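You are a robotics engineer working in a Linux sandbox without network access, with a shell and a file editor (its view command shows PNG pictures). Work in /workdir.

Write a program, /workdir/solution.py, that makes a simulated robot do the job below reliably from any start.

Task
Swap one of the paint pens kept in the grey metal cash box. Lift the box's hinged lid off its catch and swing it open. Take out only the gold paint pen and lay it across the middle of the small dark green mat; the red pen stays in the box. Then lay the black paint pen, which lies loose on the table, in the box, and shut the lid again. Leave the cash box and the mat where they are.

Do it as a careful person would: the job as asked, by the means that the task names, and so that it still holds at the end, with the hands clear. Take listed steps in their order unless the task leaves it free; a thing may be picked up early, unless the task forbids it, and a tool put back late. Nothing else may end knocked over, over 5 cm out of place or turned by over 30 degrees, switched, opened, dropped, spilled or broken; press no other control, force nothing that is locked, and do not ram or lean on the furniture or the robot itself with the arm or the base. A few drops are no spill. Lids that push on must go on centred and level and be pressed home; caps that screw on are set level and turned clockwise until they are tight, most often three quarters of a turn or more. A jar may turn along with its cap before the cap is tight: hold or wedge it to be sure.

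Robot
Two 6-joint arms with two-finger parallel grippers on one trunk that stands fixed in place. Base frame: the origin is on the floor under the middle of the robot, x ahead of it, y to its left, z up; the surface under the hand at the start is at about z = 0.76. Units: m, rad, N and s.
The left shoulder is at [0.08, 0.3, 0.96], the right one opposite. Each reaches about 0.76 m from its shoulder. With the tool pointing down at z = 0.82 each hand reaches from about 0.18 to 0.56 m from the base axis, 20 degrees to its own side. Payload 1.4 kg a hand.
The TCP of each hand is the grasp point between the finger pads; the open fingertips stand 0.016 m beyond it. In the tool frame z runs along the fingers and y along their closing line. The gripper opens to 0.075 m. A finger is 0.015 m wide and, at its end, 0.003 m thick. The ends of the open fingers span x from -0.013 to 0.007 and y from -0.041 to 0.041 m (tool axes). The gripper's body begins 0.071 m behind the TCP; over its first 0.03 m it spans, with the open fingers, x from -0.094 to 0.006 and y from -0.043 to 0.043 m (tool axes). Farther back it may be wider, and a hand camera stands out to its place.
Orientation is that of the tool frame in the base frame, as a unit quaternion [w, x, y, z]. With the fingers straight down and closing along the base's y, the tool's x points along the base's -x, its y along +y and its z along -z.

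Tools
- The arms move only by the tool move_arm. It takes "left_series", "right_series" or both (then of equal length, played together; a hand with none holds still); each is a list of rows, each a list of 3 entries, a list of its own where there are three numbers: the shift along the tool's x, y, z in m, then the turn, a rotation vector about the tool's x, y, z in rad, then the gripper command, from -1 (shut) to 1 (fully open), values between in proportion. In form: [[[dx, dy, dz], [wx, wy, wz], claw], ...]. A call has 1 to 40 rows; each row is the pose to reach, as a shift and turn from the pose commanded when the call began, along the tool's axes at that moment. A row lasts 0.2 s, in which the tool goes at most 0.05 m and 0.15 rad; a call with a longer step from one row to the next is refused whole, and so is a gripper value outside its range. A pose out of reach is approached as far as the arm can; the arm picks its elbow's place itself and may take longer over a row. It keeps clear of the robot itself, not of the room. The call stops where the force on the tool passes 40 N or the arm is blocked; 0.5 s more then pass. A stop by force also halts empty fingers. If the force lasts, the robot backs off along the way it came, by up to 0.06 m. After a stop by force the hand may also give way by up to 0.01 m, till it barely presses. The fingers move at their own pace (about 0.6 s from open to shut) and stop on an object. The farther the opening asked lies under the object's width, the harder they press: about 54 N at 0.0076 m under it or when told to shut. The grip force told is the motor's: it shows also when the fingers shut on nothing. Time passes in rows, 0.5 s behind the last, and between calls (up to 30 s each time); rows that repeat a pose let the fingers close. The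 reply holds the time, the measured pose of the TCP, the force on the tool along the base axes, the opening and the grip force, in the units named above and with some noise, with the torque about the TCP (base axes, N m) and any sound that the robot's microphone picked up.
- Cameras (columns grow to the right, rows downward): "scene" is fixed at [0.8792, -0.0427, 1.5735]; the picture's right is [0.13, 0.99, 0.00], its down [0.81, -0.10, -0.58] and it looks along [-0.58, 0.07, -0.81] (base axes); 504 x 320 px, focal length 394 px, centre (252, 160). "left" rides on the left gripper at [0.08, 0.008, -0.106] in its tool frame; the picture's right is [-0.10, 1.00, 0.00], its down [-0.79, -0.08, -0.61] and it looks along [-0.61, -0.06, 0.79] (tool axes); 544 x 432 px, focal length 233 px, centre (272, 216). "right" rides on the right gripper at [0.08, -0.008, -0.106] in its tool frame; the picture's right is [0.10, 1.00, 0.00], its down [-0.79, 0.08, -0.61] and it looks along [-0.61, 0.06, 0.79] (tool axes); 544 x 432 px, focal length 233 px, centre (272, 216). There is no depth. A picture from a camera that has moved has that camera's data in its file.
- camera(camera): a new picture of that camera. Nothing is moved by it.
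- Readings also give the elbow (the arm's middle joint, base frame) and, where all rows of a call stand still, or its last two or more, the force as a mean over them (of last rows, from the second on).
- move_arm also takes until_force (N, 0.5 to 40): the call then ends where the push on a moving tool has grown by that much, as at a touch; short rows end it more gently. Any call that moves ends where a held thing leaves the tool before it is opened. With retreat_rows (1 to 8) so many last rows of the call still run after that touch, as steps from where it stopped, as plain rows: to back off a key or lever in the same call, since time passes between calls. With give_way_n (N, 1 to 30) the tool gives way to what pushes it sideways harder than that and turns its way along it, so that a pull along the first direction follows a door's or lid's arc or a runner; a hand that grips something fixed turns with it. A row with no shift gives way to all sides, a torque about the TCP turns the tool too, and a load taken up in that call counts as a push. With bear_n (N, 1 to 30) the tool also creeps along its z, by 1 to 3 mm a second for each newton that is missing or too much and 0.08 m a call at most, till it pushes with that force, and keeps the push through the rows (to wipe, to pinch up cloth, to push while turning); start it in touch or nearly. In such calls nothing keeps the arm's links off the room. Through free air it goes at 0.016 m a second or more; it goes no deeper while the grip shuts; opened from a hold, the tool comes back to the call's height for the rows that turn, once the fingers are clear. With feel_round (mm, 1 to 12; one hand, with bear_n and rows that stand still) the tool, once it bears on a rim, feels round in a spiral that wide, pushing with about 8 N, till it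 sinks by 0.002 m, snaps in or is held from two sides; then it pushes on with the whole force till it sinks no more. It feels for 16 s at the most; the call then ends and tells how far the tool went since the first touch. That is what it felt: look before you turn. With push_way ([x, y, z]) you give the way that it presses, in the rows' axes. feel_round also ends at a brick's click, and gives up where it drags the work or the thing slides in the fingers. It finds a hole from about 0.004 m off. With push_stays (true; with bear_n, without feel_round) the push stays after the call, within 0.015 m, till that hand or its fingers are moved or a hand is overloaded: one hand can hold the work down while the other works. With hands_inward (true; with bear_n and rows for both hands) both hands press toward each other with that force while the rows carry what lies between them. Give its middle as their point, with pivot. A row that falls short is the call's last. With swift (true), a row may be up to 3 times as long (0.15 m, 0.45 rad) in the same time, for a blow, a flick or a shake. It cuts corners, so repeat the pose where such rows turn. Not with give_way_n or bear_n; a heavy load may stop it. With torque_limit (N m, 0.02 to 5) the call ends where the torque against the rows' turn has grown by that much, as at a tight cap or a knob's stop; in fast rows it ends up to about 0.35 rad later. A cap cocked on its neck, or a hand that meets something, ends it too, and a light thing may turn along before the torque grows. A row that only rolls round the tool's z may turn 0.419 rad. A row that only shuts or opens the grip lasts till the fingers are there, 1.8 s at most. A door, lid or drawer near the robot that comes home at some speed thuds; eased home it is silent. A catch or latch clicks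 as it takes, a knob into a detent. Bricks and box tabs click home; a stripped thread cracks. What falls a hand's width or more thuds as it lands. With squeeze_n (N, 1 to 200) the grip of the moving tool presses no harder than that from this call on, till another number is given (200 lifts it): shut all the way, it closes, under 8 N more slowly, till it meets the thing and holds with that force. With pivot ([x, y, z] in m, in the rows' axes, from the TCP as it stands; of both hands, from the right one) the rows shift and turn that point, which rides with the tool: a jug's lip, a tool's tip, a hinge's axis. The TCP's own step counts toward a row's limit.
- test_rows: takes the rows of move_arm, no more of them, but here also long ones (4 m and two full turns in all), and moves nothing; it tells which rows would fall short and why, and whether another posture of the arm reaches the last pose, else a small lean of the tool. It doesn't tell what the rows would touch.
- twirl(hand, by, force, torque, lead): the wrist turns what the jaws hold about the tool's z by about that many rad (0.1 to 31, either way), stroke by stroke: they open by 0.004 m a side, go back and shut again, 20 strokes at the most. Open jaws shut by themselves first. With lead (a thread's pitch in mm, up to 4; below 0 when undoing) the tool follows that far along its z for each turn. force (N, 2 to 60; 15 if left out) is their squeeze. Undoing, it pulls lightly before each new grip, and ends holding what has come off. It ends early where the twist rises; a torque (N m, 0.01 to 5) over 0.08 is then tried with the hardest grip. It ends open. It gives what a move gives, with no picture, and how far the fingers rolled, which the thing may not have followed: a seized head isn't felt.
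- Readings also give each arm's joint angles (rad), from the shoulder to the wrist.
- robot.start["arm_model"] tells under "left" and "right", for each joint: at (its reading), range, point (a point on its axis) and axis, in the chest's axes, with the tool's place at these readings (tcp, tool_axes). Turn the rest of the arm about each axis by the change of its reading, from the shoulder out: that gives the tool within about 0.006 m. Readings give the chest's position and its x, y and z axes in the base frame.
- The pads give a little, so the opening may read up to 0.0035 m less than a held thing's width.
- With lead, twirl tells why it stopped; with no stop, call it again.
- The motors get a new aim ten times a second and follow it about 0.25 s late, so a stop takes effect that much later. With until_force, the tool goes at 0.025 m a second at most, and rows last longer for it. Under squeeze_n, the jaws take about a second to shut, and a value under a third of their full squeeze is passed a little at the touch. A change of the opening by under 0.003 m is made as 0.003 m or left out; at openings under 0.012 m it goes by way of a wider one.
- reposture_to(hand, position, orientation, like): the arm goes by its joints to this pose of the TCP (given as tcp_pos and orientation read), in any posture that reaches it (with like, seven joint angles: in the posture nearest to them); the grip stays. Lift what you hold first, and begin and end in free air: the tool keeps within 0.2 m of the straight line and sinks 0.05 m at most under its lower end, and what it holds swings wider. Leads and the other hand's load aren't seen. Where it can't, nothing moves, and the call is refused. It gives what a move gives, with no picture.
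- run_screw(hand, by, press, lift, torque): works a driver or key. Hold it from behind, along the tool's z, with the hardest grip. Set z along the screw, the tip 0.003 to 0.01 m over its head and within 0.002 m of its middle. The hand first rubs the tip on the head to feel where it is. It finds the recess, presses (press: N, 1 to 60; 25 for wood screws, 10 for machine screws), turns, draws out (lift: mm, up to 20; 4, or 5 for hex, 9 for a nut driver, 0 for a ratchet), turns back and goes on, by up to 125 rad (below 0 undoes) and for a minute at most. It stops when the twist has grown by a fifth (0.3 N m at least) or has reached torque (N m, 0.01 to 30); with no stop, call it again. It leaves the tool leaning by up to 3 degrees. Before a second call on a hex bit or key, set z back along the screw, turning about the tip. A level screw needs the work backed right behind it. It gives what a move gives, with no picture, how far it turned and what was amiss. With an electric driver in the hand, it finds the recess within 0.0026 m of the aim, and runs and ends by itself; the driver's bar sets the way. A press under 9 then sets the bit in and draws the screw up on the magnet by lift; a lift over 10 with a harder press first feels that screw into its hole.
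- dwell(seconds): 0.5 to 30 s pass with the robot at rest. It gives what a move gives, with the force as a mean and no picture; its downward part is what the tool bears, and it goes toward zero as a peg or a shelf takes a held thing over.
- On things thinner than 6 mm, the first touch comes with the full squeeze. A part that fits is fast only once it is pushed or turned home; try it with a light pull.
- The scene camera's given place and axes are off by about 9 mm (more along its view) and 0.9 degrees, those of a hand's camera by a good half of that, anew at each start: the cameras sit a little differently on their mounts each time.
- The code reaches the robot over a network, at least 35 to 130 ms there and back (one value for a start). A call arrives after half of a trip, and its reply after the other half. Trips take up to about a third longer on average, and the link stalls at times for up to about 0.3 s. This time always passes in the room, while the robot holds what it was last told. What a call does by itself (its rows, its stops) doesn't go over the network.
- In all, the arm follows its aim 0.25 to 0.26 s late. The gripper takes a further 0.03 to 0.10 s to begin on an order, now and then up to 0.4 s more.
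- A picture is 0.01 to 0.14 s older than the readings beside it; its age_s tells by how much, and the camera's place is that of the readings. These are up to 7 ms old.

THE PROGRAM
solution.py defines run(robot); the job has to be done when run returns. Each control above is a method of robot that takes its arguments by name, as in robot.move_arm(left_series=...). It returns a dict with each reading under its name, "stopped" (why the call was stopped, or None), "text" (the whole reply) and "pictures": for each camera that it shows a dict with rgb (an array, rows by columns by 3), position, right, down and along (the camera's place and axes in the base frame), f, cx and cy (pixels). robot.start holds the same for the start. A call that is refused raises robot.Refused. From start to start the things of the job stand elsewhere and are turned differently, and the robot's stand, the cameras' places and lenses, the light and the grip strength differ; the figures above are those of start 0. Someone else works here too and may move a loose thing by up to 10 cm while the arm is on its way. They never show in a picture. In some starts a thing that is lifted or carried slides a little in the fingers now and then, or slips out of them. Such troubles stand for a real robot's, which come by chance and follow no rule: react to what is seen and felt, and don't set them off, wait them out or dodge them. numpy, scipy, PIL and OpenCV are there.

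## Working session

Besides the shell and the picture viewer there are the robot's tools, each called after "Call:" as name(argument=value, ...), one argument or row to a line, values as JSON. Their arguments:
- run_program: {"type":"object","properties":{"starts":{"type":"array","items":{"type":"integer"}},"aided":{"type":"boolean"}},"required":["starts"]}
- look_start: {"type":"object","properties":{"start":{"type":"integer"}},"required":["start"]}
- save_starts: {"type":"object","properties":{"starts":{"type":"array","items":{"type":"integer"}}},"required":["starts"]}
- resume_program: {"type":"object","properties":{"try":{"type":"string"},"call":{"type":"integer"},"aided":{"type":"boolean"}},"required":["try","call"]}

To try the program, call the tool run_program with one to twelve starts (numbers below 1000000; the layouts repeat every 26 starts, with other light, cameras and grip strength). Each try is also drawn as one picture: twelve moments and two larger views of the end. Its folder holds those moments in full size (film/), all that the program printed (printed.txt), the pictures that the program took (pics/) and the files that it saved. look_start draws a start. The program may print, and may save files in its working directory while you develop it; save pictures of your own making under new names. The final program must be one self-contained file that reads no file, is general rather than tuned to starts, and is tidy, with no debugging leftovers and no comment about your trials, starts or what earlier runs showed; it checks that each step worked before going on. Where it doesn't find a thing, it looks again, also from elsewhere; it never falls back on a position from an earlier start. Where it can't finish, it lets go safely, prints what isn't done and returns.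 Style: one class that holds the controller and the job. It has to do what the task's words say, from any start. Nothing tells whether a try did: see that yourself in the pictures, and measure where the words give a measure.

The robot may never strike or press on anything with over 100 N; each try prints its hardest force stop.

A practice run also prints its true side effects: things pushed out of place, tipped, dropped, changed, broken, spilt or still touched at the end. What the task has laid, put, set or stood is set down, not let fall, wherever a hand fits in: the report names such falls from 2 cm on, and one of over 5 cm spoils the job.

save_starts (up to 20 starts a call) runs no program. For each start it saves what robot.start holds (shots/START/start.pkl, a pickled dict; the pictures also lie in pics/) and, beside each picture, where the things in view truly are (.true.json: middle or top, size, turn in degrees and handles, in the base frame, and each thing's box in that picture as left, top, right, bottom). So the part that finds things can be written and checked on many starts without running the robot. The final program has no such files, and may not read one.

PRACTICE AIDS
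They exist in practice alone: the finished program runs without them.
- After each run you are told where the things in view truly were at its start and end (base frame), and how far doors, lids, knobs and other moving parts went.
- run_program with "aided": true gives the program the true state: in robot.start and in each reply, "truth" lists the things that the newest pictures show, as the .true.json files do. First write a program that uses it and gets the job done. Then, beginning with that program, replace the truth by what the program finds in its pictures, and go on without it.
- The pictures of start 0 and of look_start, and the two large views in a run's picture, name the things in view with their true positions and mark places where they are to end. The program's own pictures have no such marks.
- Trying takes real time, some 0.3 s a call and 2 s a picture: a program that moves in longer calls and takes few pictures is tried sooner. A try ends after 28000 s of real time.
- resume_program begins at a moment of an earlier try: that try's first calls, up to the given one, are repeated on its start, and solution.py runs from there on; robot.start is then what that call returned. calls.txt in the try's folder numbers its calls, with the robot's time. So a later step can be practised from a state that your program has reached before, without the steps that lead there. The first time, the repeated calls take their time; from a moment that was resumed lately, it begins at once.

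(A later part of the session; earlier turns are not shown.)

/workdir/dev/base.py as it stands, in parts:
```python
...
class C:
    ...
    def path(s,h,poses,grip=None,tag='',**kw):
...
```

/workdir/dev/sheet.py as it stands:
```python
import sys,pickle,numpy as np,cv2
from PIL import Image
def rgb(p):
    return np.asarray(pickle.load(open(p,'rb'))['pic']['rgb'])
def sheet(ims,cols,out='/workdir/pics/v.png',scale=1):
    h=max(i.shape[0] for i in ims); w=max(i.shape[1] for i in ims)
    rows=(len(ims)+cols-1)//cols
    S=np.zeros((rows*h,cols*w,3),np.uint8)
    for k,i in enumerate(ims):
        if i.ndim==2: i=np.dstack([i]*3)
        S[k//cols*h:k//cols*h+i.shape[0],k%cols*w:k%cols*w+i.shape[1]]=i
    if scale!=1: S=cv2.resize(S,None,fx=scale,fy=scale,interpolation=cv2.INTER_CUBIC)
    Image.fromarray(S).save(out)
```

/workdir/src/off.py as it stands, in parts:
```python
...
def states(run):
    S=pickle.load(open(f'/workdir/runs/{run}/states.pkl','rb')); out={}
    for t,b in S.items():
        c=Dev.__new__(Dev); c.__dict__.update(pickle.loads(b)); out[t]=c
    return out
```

```bash
cd /workdir/src; cat 50_pens.py 60_job.py dev.py t11.py
```

```text
    # ------------------------------------------------------------------ planning for the pens

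    def room(self, points):
        """How far points stay from the box's walls and its open lid, the least along the last axis."""
        local = (points - self.tray[0]) @ self.tray[1]
        x, y, z = np.moveaxis(local, -1, 0)
        walls = np.hypot(np.maximum(abs(x) - 0.121, abs(y) - 0.081), np.maximum(z - 0.053, 0))
        on_lid = (local - HINGE) @ turn("x", -105) - [0, -0.086, 0.013]
        lid = np.linalg.norm(np.maximum(abs(on_lid) - [0.121, 0.083, 0.01], 0), axis=-1)
        return np.minimum(walls, lid).min(-1) - 0.003

    def other_pens(self, colour):
        return [ends for thing, ends in self.seen.items() if thing not in (colour, "mat")]

    def clearance(self, colour, tips, axes, gap, pen=np.zeros((0, 3))):
        """The room round the hand, and the pen in it, with the fingertips at each of these points."""
        hand = (np.r_[finger(gap, -1), finger(gap, 1), PLATE] - TIP) @ axes.T
        jaws = (np.array([[x, y, TIP[2]] for x in (-0.013, -0.003, 0.007)
                          for y in np.linspace(-1, 1, 7) * (gap / 2 + 0.003)]) - TIP) @ axes.T
        rooms = [distance_to(ends, tips[:, None] + np.r_[jaws, pen]).min(1) - 0.007
                 for ends in self.other_pens(colour)]
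        return np.min([self.room(tips[:, None] + np.r_[hand, pen])] + rooms, axis=0)

    def cheapest(self, choices):
        """Of choices (cost, fingertips, azimuth, tilt, roll), the easiest in reach: fingertips, axes, tilt."""
        def effort(choice):
            cost, point, azimuth, tilt, roll = choice
            return (cost + 0.1 * tilt + 0.15 * abs(roll)
                    + 0.015 * angle_between(azimuth, azimuth_of(point - SHOULDER))
                    + 0.015 * angle_between(azimuth, heading(self.aim["right"][1])))

        for _, point, azimuth, tilt, roll in sorted(choices, key=effort):
            axes = pointing(azimuth, tilt, roll)
            if all(self.reaches("right", placed([*point[:2], z], axes), OVER_TABLE) for z in (TABLE, CARRY)):
                return point, axes, tilt
        raise RuntimeError("a pen's place is out of the right arm's reach")

    def plan_grip(self, colour, tilts):
        """Where to take a pen: near one end, and so that the closing jaws draw it off a neighbour."""
        choices = []
        for sense in (1, -1):
            first, last = self.seen[colour][::sense]
            length = np.linalg.norm(last - first)
            along = (last - first) / length
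            across = np.cross(UP, along)
            line = np.linspace(first, last, 12)
            shy = -sum(np.sign((ends.mean(0) - first) @ across) for ends in self.other_pens(colour)
                       if distance_to(ends, line).min() < 0.025)
            unseen = max(0.93 * PEN - length, 0) if sense == 1 else 0
            stubs = np.arange(0.012 - unseen, max(length - 0.02, STUB), 0.002)
            tips = np.r_[first[:2], TABLE + 0.004] + 0.004 * shy * across + np.outer(stubs, along)
            for tilt in tilts:
                for roll in (0, -8, 8, -16, 16):
                    angles = azimuth_of(along) + 3 * shy, tilt, roll
                    rooms = self.clearance(colour, tips, pointing(*angles), PEN_GAP)
                    costs = 60 * abs(stubs - STUB) - 1000 * np.minimum(rooms, 0.009)
                    choices.append((costs.min(), tips[np.argmin(costs)], *angles))
        return self.cheapest(choices)

    def pen_points(self, azimuth):
        """Points along the held pen, from the fingertips."""
        return np.outer(np.linspace(0, PEN, 15) - self.stub, turn("z", azimuth)[:, 0])

    def plan_on_mat(self):
        """Where to hold the pen for it to lie over the mat's middle, as squarely as there is room."""
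        choices = []
        for aside in range(-180, 180, 10):
            azimuth = azimuth_of(self.seen["mat"][1] - self.seen["mat"][0]) + aside
            pen = self.pen_points(azimuth)
            point = self.middle("mat") - pen.mean(0) + 0.004 * UP
            for roll in (0, -8, 8):
                room = self.clearance("gold", point[None], pointing(azimuth, self.tilt, roll), LOOSE_GAP, pen)[0]
                choices.append((0.3 * abs((aside + 90) % 180 - 90) - 1000 * min(room, 0.012),
                                point, azimuth, self.tilt, roll))
        return self.cheapest(choices)

    def plan_in_box(self, tilts):
        """Where to hold the pen for it to lie along the box's floor, beside the red one."""
        centre, axes = self.tray
        azimuth = azimuth_of(axes[:, 0])
        sideways = np.arange(-0.06, 0.06, 0.002)
        choices = []
        for x in (-0.025, -0.015, 0.0):
            tips = centre + [[x - PEN / 2 + self.stub, y, 0.006] for y in sideways] @ axes.T
            for tilt in tilts:
                for roll in (0, -6, 6, 12):
                    rooms = self.clearance("black", tips, pointing(azimuth, tilt, roll), LOOSE_GAP,
                                           self.pen_points(azimuth))
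                    costs = 30 * sideways - 500 * np.minimum(rooms, 0.018)
                    choices.append((costs.min(), tips[np.argmin(costs)], azimuth, tilt, roll))
        return self.cheapest(choices)

    # ------------------------------------------------------------------ handling the pens

    def holding(self):
        return self.claw["right"] == -1.0 and 0.006 < self.gap("right") < 0.02

    def carrying(self, colour):
        """Note that the pen is at the hand, or under it if lost; true if it is still held."""
        self.seen[colour] = self.point("right") + self.pen_points(heading(self.pose("right")[1]))[[0, -1]]
        return self.holding()

    def sink(self, point, axes, height):
        """Lower the right fingertips straight toward a point, to a height; gives how far they sank."""
        before = self.point("right")[2]
        self.glide({"right": self.leading("right", placed([*point[:2], height], axes), 1.0)}, step=0.015)
        self.note(f"sink {(self.point('right') - point).round(4)}")
        return before - self.point("right")[2]

    def touch_down(self, point, axes):
        """Sink by short steps until the hand bears, then ease off; true if that is at the point's height."""
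        pressed = 0.0
        for _ in range(20):
            height = self.point("right")[2] - point[2]
            if pressed > (0.007 if height < 0.01 else 0.013) or height < -0.02:
                break
            step = np.clip(height - 0.012, 0.005, 0.02)
            sunk = self.sink(point, axes, point[2] + height - step)
            pressed = 0.0 if sunk > 0.6 * step else pressed + step - sunk
        self.aim["right"] = self.aim["right"][0] + pressed * UP, self.aim["right"][1]
        return height < 0.022

    def rise(self):
        self.glide({"right": placed([*self.point("right")[:2], CARRY], self.pose("right")[1])}, step=0.02)

    def line_up(self, colour, tilts):
        """Hover over a pen until its picture and the plan agree; gives the plan."""
        self.claw["right"] = claw_for(PEN_GAP)
        plan = self.plan_grip(colour, tilts)
        for _ in range(4):
            point, axes, _ = plan
            self.hover(np.r_[point[:2] + 0.012 * turn("z", heading(axes))[:2, 0], TABLE + 0.065], axes)
            view = self.hand_view()
            if not self.spot(colour, view, self.middle(colour), 0.1):
                break
            if self.in_tray(point):
                self.spot("red", view, self.middle("red"), 0.03)
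            plan = self.plan_grip(colour, tilts)
            if alike(plan, (point, axes), 0.02):
                return plan
        return None

    def pick_up(self, colour, tilts):
        """Take a pen that has just been seen from above; true if it is then held clear."""
        plan = self.line_up(colour, tilts)
        if plan is None:
            return False
        point, axes, tilt = plan
        planned = foot_on(self.seen[colour], point)
        self.sink(point, axes, TABLE + 0.05)
        self.sink(point, axes, TABLE + 0.03)
        if not self.spot(colour, self.hand_view(), self.middle(colour), 0.03):
            return False
        drift = foot_on(self.seen[colour], point) - planned
        if np.linalg.norm(drift) > 0.012 or not self.touch_down(point + drift, axes):
            return False
        self.set_gap("right", 0.0, squeeze_n=20)
        self.note(f"grip {self.gap('right')} {self.now['right_grasp_force']}")
        if not self.holding():
            self.set_gap("right", PEN_GAP)
            return False
        self.tilt, self.stub = tilt, STUB
        self.rise()
        return self.carrying(colour)

    def lay_down(self, colour, point, axes):
        """Set the held pen down and draw the loosened fingers up off it; false if it is still held."""
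        landed = self.touch_down(point, axes)
        if self.carrying(colour) and landed:
            self.set_gap("right", LOOSE_GAP)
            self.note("pen laid")
        self.rise()
        return not self.holding()

    def measure_stub(self, view):
        """See how far the gold pen sticks out behind the fingers."""
        lengths = np.arange(0, PEN, 0.001)
        back = -turn("z", heading(self.pose("right")[1]))[:, 0]
        line = self.point("right") + 0.005 * UP + np.outer(lengths, back)
        shows = sample(evidence(view, "gold"), project(view, line)[None])[0] > 0
        if shows.sum() > 3:
            self.stub = lengths[shows].max()

    def lay_on_mat(self):
        """Carry the gold pen over the mat, looking again from high and from low, and lay it down."""
        plan, height = self.plan_on_mat(), CARRY
        for _ in range(8):
            point, axes, _ = plan
            self.hover(np.r_[point[:2], height], axes)
            if not self.carrying("gold"):
                return
            view = self.hand_view()
            self.measure_stub(view)
            if not self.spot("mat", view, self.middle("mat"), 0.13):
                self.survey("mat")
            plan = self.plan_on_mat()
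            if height < CARRY and alike(plan, (point, axes), 0.015) and self.lay_down("gold", *plan[:2]):
                return
            height = TABLE + 0.04
        raise RuntimeError("the gold pen cannot be set down on the mat")

    def lay_in_box(self):
        """Carry the black pen over the box and lay it down beside the red one."""
        for _ in range(3):
            point, axes, _ = self.plan_in_box([self.tilt])
            self.hover(np.r_[point[:2], CARRY], axes)
            if not self.carrying("black") or self.lay_down("black", point, axes):
                return
            self.look_into_box()
        raise RuntimeError("the black pen cannot be set down in the box")

    # ------------------------------------------------------------------ the job

    def open_box(self):
        """Open the lid; the red pen in plain view shows that it stands open."""
        for _ in range(3):
            self.locate_box()
            self.release_catch()
            self.open_lid()
            self.glide({"right": self.under_lid(55)})
            self.travel({"right": self.vantage(self.on_box(-0.04, -0.02, 0), 0.12)}, {"right": OVER_TABLE})
            view = self.look_into_box()
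            if self.tray is not None:
                self.spot("gold", view, self.box_centre, 0.1)
                return
            self.withdraw()
        raise RuntimeError("the lid does not stay open")

    def take_out_gold(self):
        """Move the gold pen until it lies over the middle of the mat."""
        self.survey("black")
        self.survey("mat")
        for attempt in range(8):
            view = self.survey("gold")
            if not self.in_tray(self.middle("gold")) and self.spot("mat", view, self.middle("gold"), 0.05):
                off = np.linalg.norm((self.middle("gold") - self.middle("mat"))[:2])
                self.note(f"off {off}")
                if off < 0.006 + 0.002 * attempt:
                    return
            if self.pick_up("gold", TILTS):
                self.lay_on_mat()
        raise RuntimeError("the gold pen does not get onto the middle of the mat")

    def put_in_black(self):
        """Move the black pen until it lies in the box, with the red one."""
        self.look_into_box()
        for _ in range(8):
            self.survey("black")
            if self.in_tray(self.seen["black"], 0.006):
                return
            self.stub = STUB
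            least = self.plan_in_box(TILTS)[2]
            if self.pick_up("black", [tilt for tilt in TILTS if tilt >= least]):
                self.lay_in_box()
        raise RuntimeError("the black pen does not get into the box")

    def shut_box(self):
        self.travel({"right": self.under_lid(55)}, {"right": BEFORE_BOX})
        self.glide({"right": self.under_lid(64)})
        self.clicked = False
        self.shut_lid(self.lower_lid())
        self.withdraw()
        if not self.clicked:
            raise RuntimeError("the lid's catch has not clicked")

    def withdraw(self):
        """Draw both hands back along their fingers and take them to rest."""
        self.glide({hand: (position - 0.04 * axes[:, 2] + 0.03 * UP, axes)
                    for hand, (position, axes) in self.aim.items()})
        self.claw = {hand: 1.0 for hand in HANDS}
        self.travel(self.rest, {hand: OVER_TABLE for hand in HANDS})

    def let_go(self):
        """Set a held pen down where it is and take the hands clear."""
        if self.holding():
            self.touch_down(np.r_[self.point("right")[:2], TABLE + 0.004], self.pose("right")[1])
            self.set_gap("right", LOOSE_GAP)
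        if self.pose("right")[1][2, 2] < -0.8:
            self.rise()
        self.withdraw()

    def swap(self):
        steps = [("find the fingers in the hand's camera", self.sight_fingers),
                 ("open the cash box", self.open_box),
                 ("lay the gold pen across the mat", self.take_out_gold),
                 ("lay the black pen in the box", self.put_in_black),
                 ("shut the lid", self.shut_box)]
        for index, (_, step) in enumerate(steps):
            try:
                step()
            except (RuntimeError, self.robot.Refused) as trouble:
                print(f"Stopped: {trouble}. Not done:", "; ".join(name for name, _ in steps[index:]))
                with suppress(RuntimeError, self.robot.Refused):
                    self.let_go()
                return
        print("The gold pen lies across the mat, the black pen is in the box and the lid is shut.")


import pickle, base64
np.set_printoptions(precision=4, suppress=True, linewidth=170)
class Dev(PenSwap):
    def __init__(self, robot, state=None):
        if state:
            self.__dict__.update(pickle.loads(base64.b64decode(state))); self.robot=robot; self.now={**self.now,**robot.start}
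        else:
            super().__init__(robot); self.calls=0; self.seen={}
        self.states={}; self.remember(robot.start)
    def remember(self,r):
        t=r.get('truth') or []
        if isinstance(t,dict): t=t['things']
        self.last=[x for x in t if 'centre' in x]
    def truth(self,name): return [x for x in self.last if x['name']==name]
    def save(self):
        d={k:v for k,v in self.__dict__.items() if k not in('robot','states','out','buf')}; d['now']={k:v for k,v in self.now.items() if k not in('pictures',)}
        self.states[self.now['clock']]=pickle.dumps(d); pickle.dump(self.states,open('states.pkl','wb'))
    def play(self,paths,**o):
        ok=super().play(paths,**o); self.remember(self.now); self.save()
        extra=[l for l in self.now['text'].split('\n') if not l.startswith(('stops so far','clock','left_','right_','chest','left joints','right joints'))]
        if extra: print('   ',self.now['clock'],[e[:150] for e in extra])
        return ok
    def picture(self,cam):
        r=self.robot.camera(camera=cam); self.remember(r); pic=r['pictures'][cam]; self.calls+=1
        d={k:v for k,v in {**self.now,**r}.items() if k!='pictures'}; d['pic']=dict(pic); d['box']=(getattr(self,'box_centre',None),getattr(self,'box_axes',None))
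        d['mount']=self.mount; pickle.dump(d,open(f'{self.calls:02d}_{cam}.pkl','wb')); self.save(); return dict(pic)
    def state(self):
        l=self.truth('cash box lid'); b=self.truth('cash box')
        if not(l and b): return ''
        return f"lid {l[0]['now']} box {((np.array(b[0]['centre'][:2])-self.box_centre[:2])*1000).round(0)} {b[0]['yaw']} {b[0]['tilt']}"
    def push_of(self, hand, offset=TIP):
        """The force that the tool exerts, from how far the joints trail their command."""
        (position, axes), (aim, aim_axes) = self.pose(hand), self.aim[hand]
        angles = self.angles(hand)
        here, here_axes, jacobian = self.forward(hand, angles)
        aimed = self.inverse(hand, (here + aim - position, aim_axes @ axes.T @ here_axes))[0]
        levers = jacobian[:3].T + np.cross(jacobian[3:].T, axes @ offset)
        torques = STIFFNESS * (aimed - angles)[JOINTS]
        return np.linalg.lstsq(levers / FRICTION[:, None], torques / FRICTION, rcond=None)[0]

    quiet=False
    def pens(self):
        return ' '.join(f"{t['name'][-3:]}{(np.array(t['centre'])*1000-[0,0,760]).round().astype(int).tolist()}/{t.get('yaw')}/{t.get('tilt')}" for t in self.last if t['name'] in('paint pen','small craft mat'))
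    def note(self,tag):
        if self.quiet: return
        if self.tray is not None and tag.split()[0] in('sink','grip','off','pen'):
            print(f"{self.now['clock']:.1f}",tag,self.pens() if tag[0]!='s' else ''); return
        print(f"{self.now['clock']:.1f}",tag,'R',(self.in_box(self.point('right',HEEL))*1000).round(1),self.push_of('right',HEEL).round(1),'L',(self.in_box(self.point('left'))*1000).round(0),self.push_of('left').round(0),self.state())
    def spot(self,thing,view,centre,reach):
        ok=super().spot(thing,view,centre,reach)
        if not self.quiet: print(f"{self.now['clock']:.1f} pic {self.calls} spot",thing,(self.seen[thing][:,:2]*1000).round().ravel() if ok else None)
        return ok
    def cheapest(self,ch):
        r=super().cheapest(ch)
        if not self.quiet: print('    plan',(r[0]*1000).round(),[(round(float(c[0]),1),np.round(c[2:]).tolist()) for c in ch if c[1] is r[0] and np.allclose(pointing(*c[2:]),r[1])])
        return r
    def true_box(self):
        b=self.truth('cash box')[0]; self.box_centre=np.r_[b['centre'][:2],TABLE]; self.box_axes=turn('z',b['yaw'])
    def report(self):
        sys.stdout=self.out; open('log.txt','w').write(self.buf.getvalue())
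        print('\n'.join(l[:170] for l in self.buf.getvalue().split('\n') if any(k in l for k in('off ','Stopped','The gold','None','grip',"['",'handle','Error'))))
import sys,io,traceback
def logged(c,f):
    c.out=sys.stdout; c.buf=sys.stdout=io.StringIO()
    try: f()
    except Exception: print(traceback.format_exc()); print(traceback.format_exc(),file=c.out)
    c.report()
def run(robot):
    c=Dev(robot); logged(c,c.swap)
```

```bash
cd /workdir/runs; cat 050_start20/log.txt | cut -c1-220 | sed -n 20,140p
```

```text
33.8 clamp (2.0, 2.5, 25) R [-10.3 -70.3  87.3] [-1.3  0.2  2.8] L [-16.  88.  37.] [ 0. -2.  1.] lid 14.5 box [14. -1.] 0.0 0
35.5 clamp (1.5, 2.5, 5) R [-14.1 -70.3  82.5] [0.1 2.2 3.2] L [-16.  88.  37.] [ 0. -2.  1.] lid 10.5 box [14. -1.] 0.0 0
47.3 sweep right 89 R [-12.8 104.8 206.6] [ 0.1  1.1 -0.6] L [-20. 131. 188.] [-0.  0.  1.] lid 94.8 box [14. -0.] 0.0 0
49.9 sweep left 116 R [-13.  104.9 206.7] [ 0.2  1.1 -0.6] L [-21. 172. 167.] [-1.  0.  1.] lid 105.0 box [14. -0.] 0.0 0
55.4 pic 4 spot red [420. 151. 555. 152.]
55.4 pic 4 spot gold [385. 133. 507. 135.]
55.4 pic 5 spot black [392. -37. 257. -35.]
57.6 pic 6 spot black [262. -32. 397. -32.]
57.6 pic 7 spot mat [425.  -4. 475.  -2.]
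59.2 pic 8 spot mat [434.  -5. 484.  -3.]
60.8 pic 9 spot red [421. 150. 556. 150.]
60.8 pic 9 spot gold [387. 133. 508. 134.]
    plan [400. 129. 764.] [(-2.4, [-3.0, 30.0, 0.0])]
62.6 pic 10 spot gold [401. 133. 511. 134.]
62.6 pic 10 spot red [423. 151. 559. 152.]
    plan [401. 129. 764.] [(-2.2, [-3.0, 30.0, 0.0])]
64.0 sink [-0.0014 -0.0029  0.0365] 
64.8 sink [0.0015 0.0026 0.0327] 
64.8 pic 11 spot gold [445. 134. 512. 134.]
65.9 sink [0.0003 0.0007 0.0161] 
66.7 sink [-0.0014 -0.0021  0.0075] 
67.5 sink [-0.0012 -0.0017  0.0062] 
68.4 sink [0.002  0.0036 0.0063] 
72.0 grip 0.0136 16.3 pen[443, 133, 10]/-95.0/90 mat[457, -2, 1]/-88.0/0 pen[336, -30, 6]/-90.0/90 pen[493, 152, 10]/-90.0/90
    plan [420.  -6. 764.] [(-10.1, [3.0, 30.0, 0.0])]
75.0 pic 12 spot mat [432.  -4. 482.  -2.]
    plan [427.  -5. 764.] [(-12.0, [3.0, 30.0, 8.0])]
76.1 pic 13 spot mat [432.  -6. 482.  -3.]
    plan [428.  -7. 764.] [(-12.0, [4.0, 30.0, 8.0])]
77.3 sink [-0.0015 -0.0014  0.0121] 
78.1 sink [-0.0001 -0.0003  0.0063] 
79.0 sink [0.0003 0.0015 0.0036] 
79.8 sink [0.0024 0.0022 0.003 ] 
80.5 sink [0.0032 0.0031 0.0025] 
81.9 pen laid pen[470, 1, 9]/-87.0/89 mat[460, 0, 1]/-88.0/0 pen[336, -30, 6]/-90.0/90 pen[493, 152, 10]/-90.0/90
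86.0 pic 14 spot gold [400.  -7. 532.   3.]
86.0 pic 14 spot mat [436.  -2. 486.   0.]
86.0 off 0.00463896540189742 pen[470, 0, 9]/-86.0/89 mat[460, 0, 1]/-88.0/0 pen[336, -30, 6]/-90.0/90 pen[493, 152, 10]/-90.0/90
87.8 pic 15 spot red [422. 151. 558. 151.]
89.6 pic 16 spot black [263. -32. 397. -31.]
    plan [410. 121. 766.] [(-4.9, [1.0, 25.0, 0.0])]
    plan [293. -35. 764.] [(-9.0, [-3.0, 25.0, 0.0])]
92.1 pic 17 spot black [261. -33. 391. -31.]
    plan [291. -32. 764.] [(-9.0, [1.0, 25.0, 0.0])]
93.3 sink [-0.0013 -0.0053  0.0367] 
94.0 sink [0.0003 0.003  0.0326] 
94.0 pic 18 spot black [260. -32. 389. -31.]
    95.0 ["right hand out of reach, approached as far as the arm can: row 1 (row 1: the arm would meet the robot's body; short by 0.006 m and 0.0 rad)"]
95.0 sink [0.0004 0.0025 0.0303] 
97.5 pic 19 spot black [263. -33. 397. -32.]
    plan [410. 121. 766.] [(-4.9, [1.0, 25.0, 0.0])]
    plan [293. -33. 764.] [(-9.0, [0.0, 25.0, 0.0])]
99.9 pic 20 spot black [260. -33. 391. -31.]
    plan [290. -32. 764.] [(-9.0, [1.0, 25.0, 0.0])]
100.9 sink [-0.0027 -0.0027  0.0356] 
101.7 sink [0.0007 0.0016 0.0328] 
101.7 pic 21 spot black [259. -32. 389. -31.]
    102.6 ["right hand out of reach, approached as far as the arm can: row 1 (row 1: the arm would meet the robot's body; short by 0.005 m and 0.0 rad)"]
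102.6 sink [0.0016 0.0025 0.0302] 
105.0 pic 22 spot black [263. -33. 397. -32.]
    plan [410. 121. 766.] [(-4.9, [1.0, 25.0, 0.0])]
    plan [293. -32. 764.] [(-9.0, [0.0, 25.0, 0.0])]
107.7 pic 23 spot black [261. -33. 392. -32.]
    plan [291. -33. 764.] [(-9.0, [0.0, 25.0, 0.0])]
108.6 sink [0.0016 0.0023 0.0421] 
109.6 sink [-0.0007 -0.0015  0.0299] 
109.6 pic 24 spot black [260. -33. 390. -32.]
    110.5 ["right hand out of reach, approached as far as the arm can: row 1 (row 1: the arm would meet the robot's body; short by 0.008 m and 0.0 rad)"]
110.5 sink [-0.001  -0.0016  0.0285] 
112.9 pic 25 spot black [263. -33. 396. -32.]
    plan [410. 121. 766.] [(-4.9, [1.0, 25.0, 0.0])]
    plan [293. -32. 764.] [(-9.0, [0.0, 25.0, 0.0])]
116.5 pic 26 spot black [261. -33. 392. -32.]
    plan [291. -33. 764.] [(-9.0, [0.0, 25.0, 0.0])]
117.6 sink [ 0.     -0.0019  0.0394] 
118.4 sink [-0.0005  0.0019  0.0346] 
118.4 pic 27 spot black [259. -33. 389. -31.]
    119.3 ["right hand out of reach, approached as far as the arm can: row 1 (row 1: the arm would meet the robot's body; short by 0.007 m and 0.0 rad)"]
119.3 sink [-0.0013  0.0001  0.0293] 
121.9 pic 28 spot black [264. -32. 397. -32.]
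    plan [410. 121. 766.] [(-4.9, [1.0, 25.0, 0.0])]
    plan [294. -32. 764.] [(-9.0, [0.0, 25.0, 0.0])]
124.5 pic 29 spot black [260. -33. 392. -31.]
    plan [290. -33. 764.] [(-9.0, [1.0, 25.0, 0.0])]
125.6 sink [-0.0025 -0.0009  0.0383] 
126.4 sink [-0.0001  0.002   0.0333] 
126.4 pic 30 spot black [260. -33. 389. -31.]
    127.3 ["right hand out of reach, approached as far as the arm can: row 1 (row 1: the arm would meet the robot's body; short by 0.006 m and 0.0 rad)"]
127.3 sink [0.0004 0.0008 0.0298] 
129.9 pic 31 spot black [263. -32. 396. -32.]
    plan [410. 121. 766.] [(-4.9, [1.0, 25.0, 0.0])]
    plan [293. -32. 764.] [(-9.0, [0.0, 25.0, 0.0])]
132.3 pic 32 spot black [260. -33. 391. -32.]
    plan [290. -33. 764.] [(-9.0, [0.0, 25.0, 0.0])]
133.5 sink [-0.0024 -0.0021  0.0383] 
134.3 sink [0.0014 0.0013 0.0331] 
134.3 pic 33 spot black [259. -33. 388. -31.]
    135.2 ["right hand out of reach, approached as far as the arm can: row 1 (row 1: the arm would meet the robot's body; short by 0.008 m and 0.0 rad)"]
135.2 sink [ 0.0005 -0.0002  0.0298] 
137.7 pic 34 spot black [262. -33. 396. -32.]
    plan [410. 121. 766.] [(-4.9, [1.0, 25.0, 0.0])]
    plan [292. -32. 764.] [(-9.0, [0.0, 25.0, 0.0])]
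140.5 pic 35 spot black [262. -33. 392. -32.]
    plan [292. -33. 764.] [(-9.0, [1.0, 25.0, 0.0])]
141.7 sink [-0.0021 -0.0001  0.0411] 
142.7 sink [0.0003 0.0024 0.0326] 
142.7 pic 36 spot black [259. -33. 389. -31.]
    143.6 ["right hand out of reach, approached as far as the arm can: row 1 (row 1: the arm would meet the robot's body; short by 0.008 m and 0.0 rad)"]
143.6 sink [-0.0009 -0.0001  0.0288] 
146.0 pic 37 spot black [263. -32. 397. -32.]
    plan [410. 121. 766.] [(-4.9, [1.0, 25.0, 0.0])]
    plan [293. -32. 764.] [(-9.0, [0.0, 25.0, 0.0])]
148.4 pic 38 spot black [260. -33. 392. -31.]
    plan [290. -32. 764.] [(-9.0, [1.0, 25.0, 0.0])]
149.7 sink [-0.0007 -0.0001  0.0392] 
150.5 sink [-0.0007 -0.0003  0.0318] 
150.5 pic 39 spot black [260. -33. 388. -31.]
    151.4 ["right hand out of reach, approached as far as the arm can: row 1 (row 1: the arm would meet the robot's body; short by 0.007 m and 0.0 rad)"]
151.4 sink [-0.0008  0.      0.03  ] 
Stopped: the black pen does not get into the box. Not done: lay the black pen in the box; shut the lid
```

```bash
cd /workdir; cat dev/v5.py; cat src/off.py src/emb.py; ls runs/050_start20 runs/050_start20/* | head -80
```

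```text
import sys; sys.path[:0]=['/workdir/dev','/workdir/src']
from sheet import *
from off import *
run=sys.argv[1]; t0,t1=map(float,sys.argv[2:4])
for t,c in states(run).items():
    if t0<=t<=t1: print(t,(c.point('right')*1000-[0,0,760]).round(1),round(c.gap('right'),4),c.pens(),c.state()[-22:])
ims=[rgb(glob.glob(f'/workdir/runs/{run}/{int(n):02d}_*.pkl')[0]) for n in sys.argv[4:]]
if ims: sheet([np.uint8(255*(i/255.)**0.7) for i in ims],3)
import sys,pickle,glob,numpy as np
def source():
    src=''.join(open(f).read() for f in sorted(glob.glob('/workdir/src/[0-9][0-9]_*.py')))+open('/workdir/src/dev.py').read()
    g={}; exec(compile(src,'sol','exec'),g); return g
G=source(); globals().update({k:v for k,v in G.items() if not k.startswith('__')})
def states(run):
    S=pickle.load(open(f'/workdir/runs/{run}/states.pkl','rb')); out={}
    for t,b in S.items():
        c=Dev.__new__(Dev); c.__dict__.update(pickle.loads(b)); out[t]=c
    return out
import sys,pickle,base64,re
run,call=sys.argv[1],int(sys.argv[2])
S=pickle.load(open(f'/workdir/runs/{run}/states.pkl','rb'))
calls={int(l.split()[0]):float(l.split()[1]) for l in open(f'/workdir/runs/{run}/calls.txt') if l[0].isdigit()}
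t=min(S,key=lambda k:abs(k-calls[call])); print('call',call,'clock',calls[call],'state',t,file=sys.stderr)
d=pickle.loads(S[t]); d['now']={k:v for k,v in d['now'].items() if k!='truth'}
open('/workdir/src/state.txt','w').write('\nSTATE="'+base64.b64encode(pickle.dumps(d)).decode()+'"\n')
runs/050_start20/01_right.pkl
runs/050_start20/02_scene.pkl
runs/050_start20/03_right.pkl
runs/050_start20/04_right.pkl
runs/050_start20/05_scene.pkl
runs/050_start20/06_right.pkl
runs/050_start20/07_scene.pkl
runs/050_start20/08_right.pkl
runs/050_start20/09_right.pkl
runs/050_start20/10_right.pkl
runs/050_start20/11_right.pkl
runs/050_start20/12_right.pkl
runs/050_start20/13_right.pkl
runs/050_start20/14_right.pkl
runs/050_start20/15_right.pkl
runs/050_start20/16_right.pkl
runs/050_start20/17_right.pkl
runs/050_start20/18_right.pkl
runs/050_start20/19_right.pkl
runs/050_start20/20_right.pkl
runs/050_start20/21_right.pkl
runs/050_start20/22_right.pkl
runs/050_start20/23_right.pkl
runs/050_start20/24_right.pkl
runs/050_start20/25_right.pkl
runs/050_start20/26_right.pkl
runs/050_start20/27_right.pkl
runs/050_start20/28_right.pkl
runs/050_start20/29_right.pkl
runs/050_start20/30_right.pkl
runs/050_start20/31_right.pkl
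runs/050_start20/32_right.pkl
runs/050_start20/33_right.pkl
runs/050_start20/34_right.pkl
runs/050_start20/35_right.pkl
runs/050_start20/36_right.pkl
runs/050_start20/37_right.pkl
runs/050_start20/38_right.pkl
runs/050_start20/39_right.pkl
runs/050_start20/calls.txt
runs/050_start20/film.png
runs/050_start20/log.txt
runs/050_start20/printed.txt
runs/050_start20/solution.py
runs/050_start20/states.pkl

runs/050_start20:
01_right.pkl
02_scene.pkl
03_right.pkl
04_right.pkl
05_scene.pkl
06_right.pkl
07_scene.pkl
08_right.pkl
09_right.pkl
10_right.pkl
11_right.pkl
12_right.pkl
13_right.pkl
14_right.pkl
15_right.pkl
16_right.pkl
17_right.pkl
18_right.pkl
19_right.pkl
20_right.pkl
21_right.pkl
22_right.pkl
23_right.pkl
24_right.pkl
25_right.pkl
26_right.pkl
27_right.pkl
28_right.pkl
29_right.pkl
30_right.pkl
31_right.pkl
32_right.pkl
33_right.pkl
```

```bash
cd /workdir/runs; cat 050_start1/log.txt | cut -c1-200 | sed -n '24,200p'
```

```text
38.1 clamp (15, 3, 20) R [ -7.5 -74.5  75.4] [-0.6 14.   1.9] L [-18.  79.  35.] [  0. -15.  -2.] lid 1.1 box [-2. -2.] 1.0 0
41.6 clamp (1.0, 4.5, 41) R [  0.4 -73.7  86.5] [-1.5  0.1  3.7] L [-16.  82.  35.] [ 0. -2.  1.] lid 6.3 box [-1. -1.] 2.0 0
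42.6 clamp (2.0, 4.5, 41) R [ -0.2 -71.2 103.5] [-3.4 -0.8  4.6] L [-16.  82.  35.] [-1. -2.  1.] lid 11.5 box [-1. -1.] 2.0 0
44.7 clamp (2.0, 2.5, 25) R [ -4.5 -75.1  97.9] [-1.4  2.8  2.4] L [-16.  82.  35.] [-1. -2.  1.] lid 9.5 box [-1. -1.] 2.0 0
46.7 clamp (1.5, 2.5, 5) R [ -7.6 -70.6  96.2] [-0.7  3.4  2.7] L [-15.  85.  35.] [-1. -2.  0.] lid 9.0 box [0. 1.] 2.0 0
59.0 sweep right 89 R [-14.9 105.  207.1] [ 0.6  1.3 -0.7] L [-20. 131. 186.] [ 1. -0. -1.] lid 90.4 box [ 2. 16.] 3.0 0
61.7 sweep left 116 R [-15.  105.1 207. ] [ 0.6  1.2 -0.7] L [-19. 172. 172.] [0. 0. 0.] lid 105.0 box [ 2. 16.] 3.0 0
67.5 pic 6 spot red [487.  94. 645.  96.]
67.5 pic 6 spot gold [433.  75. 584.  76.]
67.5 pic 7 spot black [ 313. -135.  170. -131.]
70.4 pic 8 spot black [ 319. -114.  464. -121.]
72.1 pic 9 spot black [ 322. -110.  457. -118.]
72.1 pic 10 spot mat [ 472. -333.  520. -322.]
74.7 pic 11 spot mat [ 480. -363.  530. -355.]
77.6 pic 12 spot red [487.  92. 644.  94.]
77.6 pic 12 spot gold [433.  73. 584.  75.]
    plan [445.  69. 764.] [(1.8, [-2.0, 20.0, 0.0])]
79.7 pic 13 spot gold [443.  70. 587.  70.]
79.7 pic 13 spot red [484.  89. 651.  90.]
    plan [469.  66. 764.] [(3.0, [-3.0, 25.0, 0.0])]
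81.1 pic 14 spot gold [441.  69. 589.  68.]
81.1 pic 14 spot red [486.  88. 653.  89.]
    plan [469.  65. 764.] [(2.2, [-3.0, 15.0, 8.0])]
82.7 sink [ 0.0024 -0.0023  0.0443] 
83.7 sink [ 0.     -0.0019  0.0267] 
83.7 pic 15 spot gold [440.  68. 591.  67.]
84.8 sink [0.0007 0.002  0.0156] 
85.7 sink [0.0006 0.0015 0.0129] 
86.5 sink [0.0008 0.0014 0.014 ] 
87.3 sink [0.0008 0.0014 0.0118] 
88.2 sink [0.0009 0.0013 0.0114] 
94.2 grip 0.0244 16.6 pen[496, 38, 10]/-96.0/90 mat[491, -358, 1]/-77.0/0 pen[386, -130, 6]/-90.0/90 pen[543, 62, 10]/-83.0/90
97.6 pic 16 spot red [474.  69. 623.  80.]
97.6 pic 16 spot gold [427.  65. 566.  41.]
    plan [454.  56. 764.] [(1.2, [-13.0, 0.0, 16.0])]
100.0 pic 17 spot gold [433.  67. 580.  42.]
100.0 pic 17 spot red [482.  71. 643.  83.]
    plan [462.  58. 764.] [(-0.9, [-12.0, 15.0, 8.0])]
101.8 pic 18 spot gold [436.  67. 587.  42.]
101.8 pic 18 spot red [483.  73. 600.  75.]
    plan [461.  59. 764.] [(-0.4, [-12.0, 15.0, 8.0])]
103.2 sink [ 0.     -0.      0.0456] 
104.2 sink [0.0003 0.0009 0.0297] 
104.2 pic 19 spot gold [445.  64. 587.  41.]
105.5 sink [0.0005 0.0011 0.0144] 
106.6 sink [0.0012 0.001  0.0136] 
107.4 sink [0.0005 0.0007 0.0121] 
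108.3 sink [0.0006 0.0001 0.0113] 
109.2 sink [-0.0001  0.001   0.0107] 
112.6 grip 0.0127 16.9 pen[497, 28, 10]/-99.0/89 mat[491, -358, 1]/-77.0/0 pen[386, -130, 6]/-90.0/90 pen[533, 85, 10]/-53.0/90
    plan [ 466. -365.  764.] [(-12.0, [9.0, 15.0, 0.0])]
118.0 pic 20 spot mat [ 480. -368.  529. -358.]
    plan [ 476. -369.  764.] [(-12.0, [11.0, 15.0, 0.0])]
119.3 pic 21 spot mat [ 473. -368.  523. -360.]
    plan [ 469. -369.  764.] [(-12.0, [9.0, 15.0, 0.0])]
121.0 sink [ 0.0047 -0.0008  0.0038] 
121.8 sink [ 0.0048 -0.0007  0.0034] 
122.6 sink [ 0.0045 -0.0005  0.003 ] 
124.1 pen laid pen[504, -355, 9]/-79.0/89 mat[490, -356, 1]/-77.0/0 pen[386, -130, 6]/-90.0/90 pen[533, 85, 10]/-53.0/90
127.7 pic 22 spot gold [ 442. -368.  581. -348.]
127.7 pic 22 spot mat [ 475. -362.  524. -353.]
127.7 off 0.012014990636700586 pen[502, -355, 9]/-79.0/89 mat[488, -356, 1]/-77.0/0 pen[386, -130, 6]/-90.0/90 pen[533, 85, 10]/-53.0/90
    plan [ 472. -364.  764.] [(-9.0, [8.0, 0.0, 0.0])]
129.2 pic 23 spot gold [ 435. -368.  576. -348.]
    plan [ 465. -364.  764.] [(-9.0, [8.0, 0.0, 0.0])]
130.6 sink [-0.0025  0.002   0.0371] 
131.4 sink [0.0008 0.0001 0.0285] 
131.4 pic 24 spot gold [ 436. -371.  579. -351.]
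132.7 sink [ 0.0041 -0.0008  0.0212] 
133.6 sink [-0.0012 -0.0009  0.0089] 
134.5 sink [ 0.     -0.0006  0.0047] 
135.3 sink [ 0.0011 -0.001   0.0012] 
136.2 sink [-0.0003  0.0005 -0.003 ] 
137.0 sink [-0.0002 -0.0001 -0.0038] 
137.9 sink [ 0.0001  0.0002 -0.0041] 
141.1 grip 0.0125 17.6 pen[503, -356, 9]/-79.0/89 mat[488, -355, 1]/-77.0/0 pen[386, -130, 6]/-90.0/90 pen[533, 85, 10]/-53.0/90
    plan [ 461. -365.  764.] [(-12.0, [10.0, 0.0, 0.0])]
143.5 pic 25 spot mat [ 469. -364.  518. -355.]
    plan [ 458. -365.  764.] [(-12.0, [10.0, 0.0, 0.0])]
144.8 pic 26 spot mat None
    147.1 ['stopped in row 1 (right hand): the held thing left the tool; the commanded pose is now the measured one']
147.1 pic 27 spot mat [ 473. -364.  522. -354.]
    plan [ 462. -366.  764.] [(-12.0, [11.0, 0.0, 0.0])]
148.5 sink [ 0.002  -0.001   0.0597] 
149.5 sink [ 0.0002 -0.0006  0.0397] 
150.6 sink [0.0001 0.0001 0.0195] 
151.4 sink [-0.002   0.0006  0.0114] 
152.3 sink [ 0.0028 -0.0008  0.0069] 
153.1 sink [-0.0014  0.0003  0.001 ] 
153.9 sink [-0.0024  0.0009 -0.0029] 
154.8 sink [-0.0014  0.0003 -0.0036] 
155.7 sink [-0.001   0.0001 -0.004 ] 
158.7 pic 28 spot gold [ 422. -356.  560. -339.]
158.7 pic 28 spot mat [ 476. -362.  526. -354.]
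158.7 off 0.014427751037497124 pen[480, -345, 8]/-80.0/90 mat[487, -355, 1]/-77.0/0 pen[386, -130, 6]/-90.0/90 pen[533, 85, 10]/-53.0/90
    plan [ 452. -353.  764.] [(-9.0, [7.0, 0.0, 0.0])]
160.3 pic 29 spot gold [ 416. -356.  556. -338.]
    plan [ 446. -353.  764.] [(-9.0, [7.0, 0.0, 0.0])]
161.6 sink [-0.0054  0.0008  0.0374] 
162.4 sink [0.0027 0.0002 0.0287] 
162.4 pic 30 spot gold [ 413. -359.  557. -340.]
163.8 sink [0.0041 0.0007 0.0205] 
164.6 sink [-0.0028 -0.0003  0.0088] 
165.5 sink [-0.0014 -0.0006  0.0039] 
166.3 sink [ 0.0011 -0.0006 -0.0002] 
167.2 sink [ 0.0024 -0.0003 -0.0038] 
168.0 sink [ 0.0028 -0.0006 -0.0059] 
168.9 sink [ 0.0024 -0.0002 -0.0067] 
172.5 grip 0.0122 19.4 pen[480, -344, 8]/-79.0/90 mat[487, -355, 1]/-77.0/0 pen[386, -130, 6]/-90.0/90 pen[533, 85, 10]/-53.0/90
    plan [ 463. -364.  764.] [(-12.0, [9.0, 0.0, 0.0])]
175.1 pic 31 spot mat [ 471. -365.  520. -356.]
    plan [ 464. -366.  764.] [(-12.0, [9.0, 0.0, 0.0])]
176.5 pic 32 spot mat [ 467. -365.  516. -357.]
    plan [ 462. -366.  764.] [(-12.0, [10.0, 0.0, 0.0])]
177.7 sink [-0.001   0.0015  0.0114] 
178.6 sink [-0.0013 -0.0002  0.0068] 
179.4 sink [ 0.0017 -0.0004  0.0014] 
180.2 sink [ 0.001  -0.0002 -0.0029] 
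181.2 sink [ 0.      0.0002 -0.0034] 
182.0 sink [ 0.0009 -0.0003 -0.004 ] 
183.5 pen laid pen[494, -356, 9]/-72.0/89 mat[487, -357, 1]/-77.0/0 pen[386, -130, 6]/-90.0/90 pen[533, 85, 10]/-53.0/90
187.1 pic 33 spot gold [ 435. -373.  573. -348.]
187.1 pic 33 spot mat [ 476. -366.  525. -358.]
187.1 off 0.003862641583165806 pen[494, -356, 9]/-72.0/89 mat[487, -357, 1]/-77.0/0 pen[386, -130, 6]/-90.0/90 pen[533, 85, 10]/-53.0/90
190.1 pic 34 spot red [487.  68. 615. 142.]
191.8 pic 35 spot black [ 320. -110.  456. -119.]
    plan [480.  40. 766.] [(-3.0, [1.0, 25.0, -6.0])]
    plan [ 350. -112.  764.] [(-9.0, [-3.0, 25.0, 0.0])]
194.4 pic 36 spot black [ 315. -109.  471. -117.]
    plan [ 345. -111.  764.] [(-9.0, [-3.0, 25.0, 0.0])]
195.7 sink [-0.0005 -0.001   0.0405] 
196.6 sink [0.0013 0.0016 0.0325] 
196.6 pic 37 spot black [ 313. -109.  473. -117.]
197.8 sink [-0.0024 -0.0006  0.0116] 
198.7 sink [-0.0015 -0.      0.0076] 
199.5 sink [-0.0011 -0.0008  0.0072] 
200.4 sink [-0.0003 -0.0011  0.0065] 
203.4 grip 0.0138 16.9 pen[494, -356, 9]/-72.0/89 mat[487, -357, 1]/-77.0/0 pen[388, -113, 6]/-87.0/90 pen[533, 85, 10]/-53.0/90
    plan [480.  40. 766.] [(-3.0, [1.0, 25.0, -6.0])]
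208.7 sink [-0.0016 -0.0003  0.0411] 
209.8 sink [-0.0011 -0.0026  0.0148] 
210.6 sink [ 0.0005 -0.0009  0.0102] 
211.6 sink [ 0.0011 -0.      0.01  ] 
212.9 sink [ 0.0007 -0.0003  0.0095] 
214.2 pen laid pen[494, -356, 9]/-72.0/89 mat[487, -357, 1]/-77.0/0 pen[525, 23, 10]/-84.0/90 pen[533, 87, 10]/-53.0/90
216.8 pic 38 spot red [488.  66. 597. 126.]
216.8 pic 38 spot black [457.  34. 624.  41.]
227.3 sweep left 68 R [-15.   41.1 152.7] [ 0.5  1.1 -2.9] L [-14.  78. 198.] [ 3. -5. -3.] lid 69.7 box [ 1. 16.] 3.0 0
230.9 sweep right 22 R [-11.1 -50.3  71.5] [-2.6 -2.6 -4.3] L [-20.  64. 197.] [ 1. -2. -1.] lid 29.1 box [ 1. 16.] 3.0 0
237.3 handle 0.0055 0.1 R [ -2.5 -59.8  70.9] [-2.9  0.7 -4.2] L [ 14. -11. 150.] [  8.  -3. -15.] lid 28.6 box [12.  6.] 2.0 0
243.6 handle 0.0044 0.9 R [  0.8 -64.5  70.9] [-2.9  2.4 -4.6] L [ 18. -13. 147.] [  6.  -2. -15.] lid 28.5 box [17.  1.] 1.0 0
250.0 sweep left 0 R [   0.1 -136.3   64.9] [-1.2 -3.4 -7.2] L [ 11.  -0. 121.] [ 3. -1. -5.] lid 28.3 box [ 13. -61.] 2.0 0
    263.0 ['stopped in row 16 (left hand): the arm was blocked (hand on something outside); the commanded pose is now the measured one']
265.3 shut R [  -1.  -136.1   68.5] [-0.9 -3.2 -8.4] L [-10.   1. 121.] [0. 0. 2.] lid 28.4 box [ 14. -62.] 1.0 0
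    266.4 ['heard: click']
The gold pen lies across the mat, the black pen is in the box and the lid is shut.
```

```bash
cd /workdir; cat > dev/v6.py <<'E'
import sys; sys.path[:0]=['/workdir/dev','/workdir/src']
from off import *
for run in sys.argv[1:]:
    S=states(run); c=list(S.values())[-1]; print(run,c.mount*1000,c.skew*1000, sorted(glob.glob(f'/workdir/runs/{run}/0[1-5]_*'))[:5])
E
python dev/v6.py 050_start1 050_start18 050_start20 050_start25 049_start10 | cut -c1-250; cat dev/sheet.py; python dev/v5.py 050_start1 196 204 1 2 3 15 37 26
```

```text
050_start1 [-2.7397 -4.4482  0.7653] [-5.  8.  0.] ['/workdir/runs/050_start1/01_right.pkl', '/workdir/runs/050_start1/02_scene.pkl', '/workdir/runs/050_start1/03_right.pkl', '/workdir/runs/050_start1/04_right.pkl', '/workdir/runs/050_start1/05_right
050_start18 [-6.0928  4.4996  5.4643] [ 2. 13.  0.] ['/workdir/runs/050_start18/01_right.pkl', '/workdir/runs/050_start18/02_scene.pkl', '/workdir/runs/050_start18/03_right.pkl', '/workdir/runs/050_start18/04_right.pkl', '/workdir/runs/050_start18/05
050_start20 [-1.6037  1.8984 -5.4308] [-5.  3.  0.] ['/workdir/runs/050_start20/01_right.pkl', '/workdir/runs/050_start20/02_scene.pkl', '/workdir/runs/050_start20/03_right.pkl', '/workdir/runs/050_start20/04_right.pkl', '/workdir/runs/050_start20/05
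050_start25 [-9.4201  0.8249 -0.9133] [-10.   5.   0.] ['/workdir/runs/050_start25/01_right.pkl', '/workdir/runs/050_start25/02_scene.pkl', '/workdir/runs/050_start25/03_right.pkl', '/workdir/runs/050_start25/04_right.pkl', '/workdir/runs/050_start25
049_start10 [-14.0697  -5.241   10.889 ] [20.  5.  0.] ['/workdir/runs/049_start10/01_right.pkl', '/workdir/runs/049_start10/02_scene.pkl', '/workdir/runs/049_start10/03_right.pkl', '/workdir/runs/049_start10/04_right.pkl', '/workdir/runs/049_start10
import sys,pickle,numpy as np,cv2
from PIL import Image
def rgb(p):
    return np.asarray(pickle.load(open(p,'rb'))['pic']['rgb'])
def sheet(ims,cols,out='/workdir/pics/v.png',scale=1):
    h=max(i.shape[0] for i in ims); w=max(i.shape[1] for i in ims)
    rows=(len(ims)+cols-1)//cols
    S=np.zeros((rows*h,cols*w,3),np.uint8)
    for k,i in enumerate(ims):
        if i.ndim==2: i=np.dstack([i]*3)
        S[k//cols*h:k//cols*h+i.shape[0],k%cols*w:k%cols*w+i.shape[1]]=i
    if scale!=1: S=cv2.resize(S,None,fx=scale,fy=scale,interpolation=cv2.INTER_CUBIC)
    Image.fromarray(S).save(out)
196.6 [ 346.2 -109.1   36.5] 0.0416 pen[494, -356, 9]/-72.0/89 mat[487, -357, 1]/-77.0/0 pen[386, -130, 6]/-90.0/90 pen[533, 85, 10]/-53.0/90 .0 box [ 2. 16.] 3.0 0
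197.8 [ 342.5 -111.4   15.6] 0.0416 pen[494, -356, 9]/-72.0/89 mat[487, -357, 1]/-77.0/0 pen[386, -130, 6]/-90.0/90 pen[533, 85, 10]/-53.0/90 .0 box [ 2. 16.] 3.0 0
198.7 [ 343.4 -110.9   11.6] 0.0416 pen[494, -356, 9]/-72.0/89 mat[487, -357, 1]/-77.0/0 pen[386, -130, 6]/-90.0/90 pen[533, 85, 10]/-53.0/90 .0 box [ 2. 16.] 3.0 0
199.5 [ 343.8 -111.6   11.2] 0.0416 pen[494, -356, 9]/-72.0/89 mat[487, -357, 1]/-77.0/0 pen[386, -130, 6]/-90.0/90 pen[533, 85, 10]/-53.0/90 .0 box [ 2. 16.] 3.0 0
200.4 [ 344.6 -111.9   10.5] 0.0413 pen[494, -356, 9]/-72.0/89 mat[487, -357, 1]/-77.0/0 pen[386, -130, 6]/-90.0/90 pen[533, 85, 10]/-53.0/90 .0 box [ 2. 16.] 3.0 0
203.4 [ 346.4 -101.3   10. ] 0.0138 pen[494, -356, 9]/-72.0/89 mat[487, -357, 1]/-77.0/0 pen[388, -113, 6]/-87.0/90 pen[533, 85, 10]/-53.0/90 .0 box [ 2. 16.] 3.0 0
```

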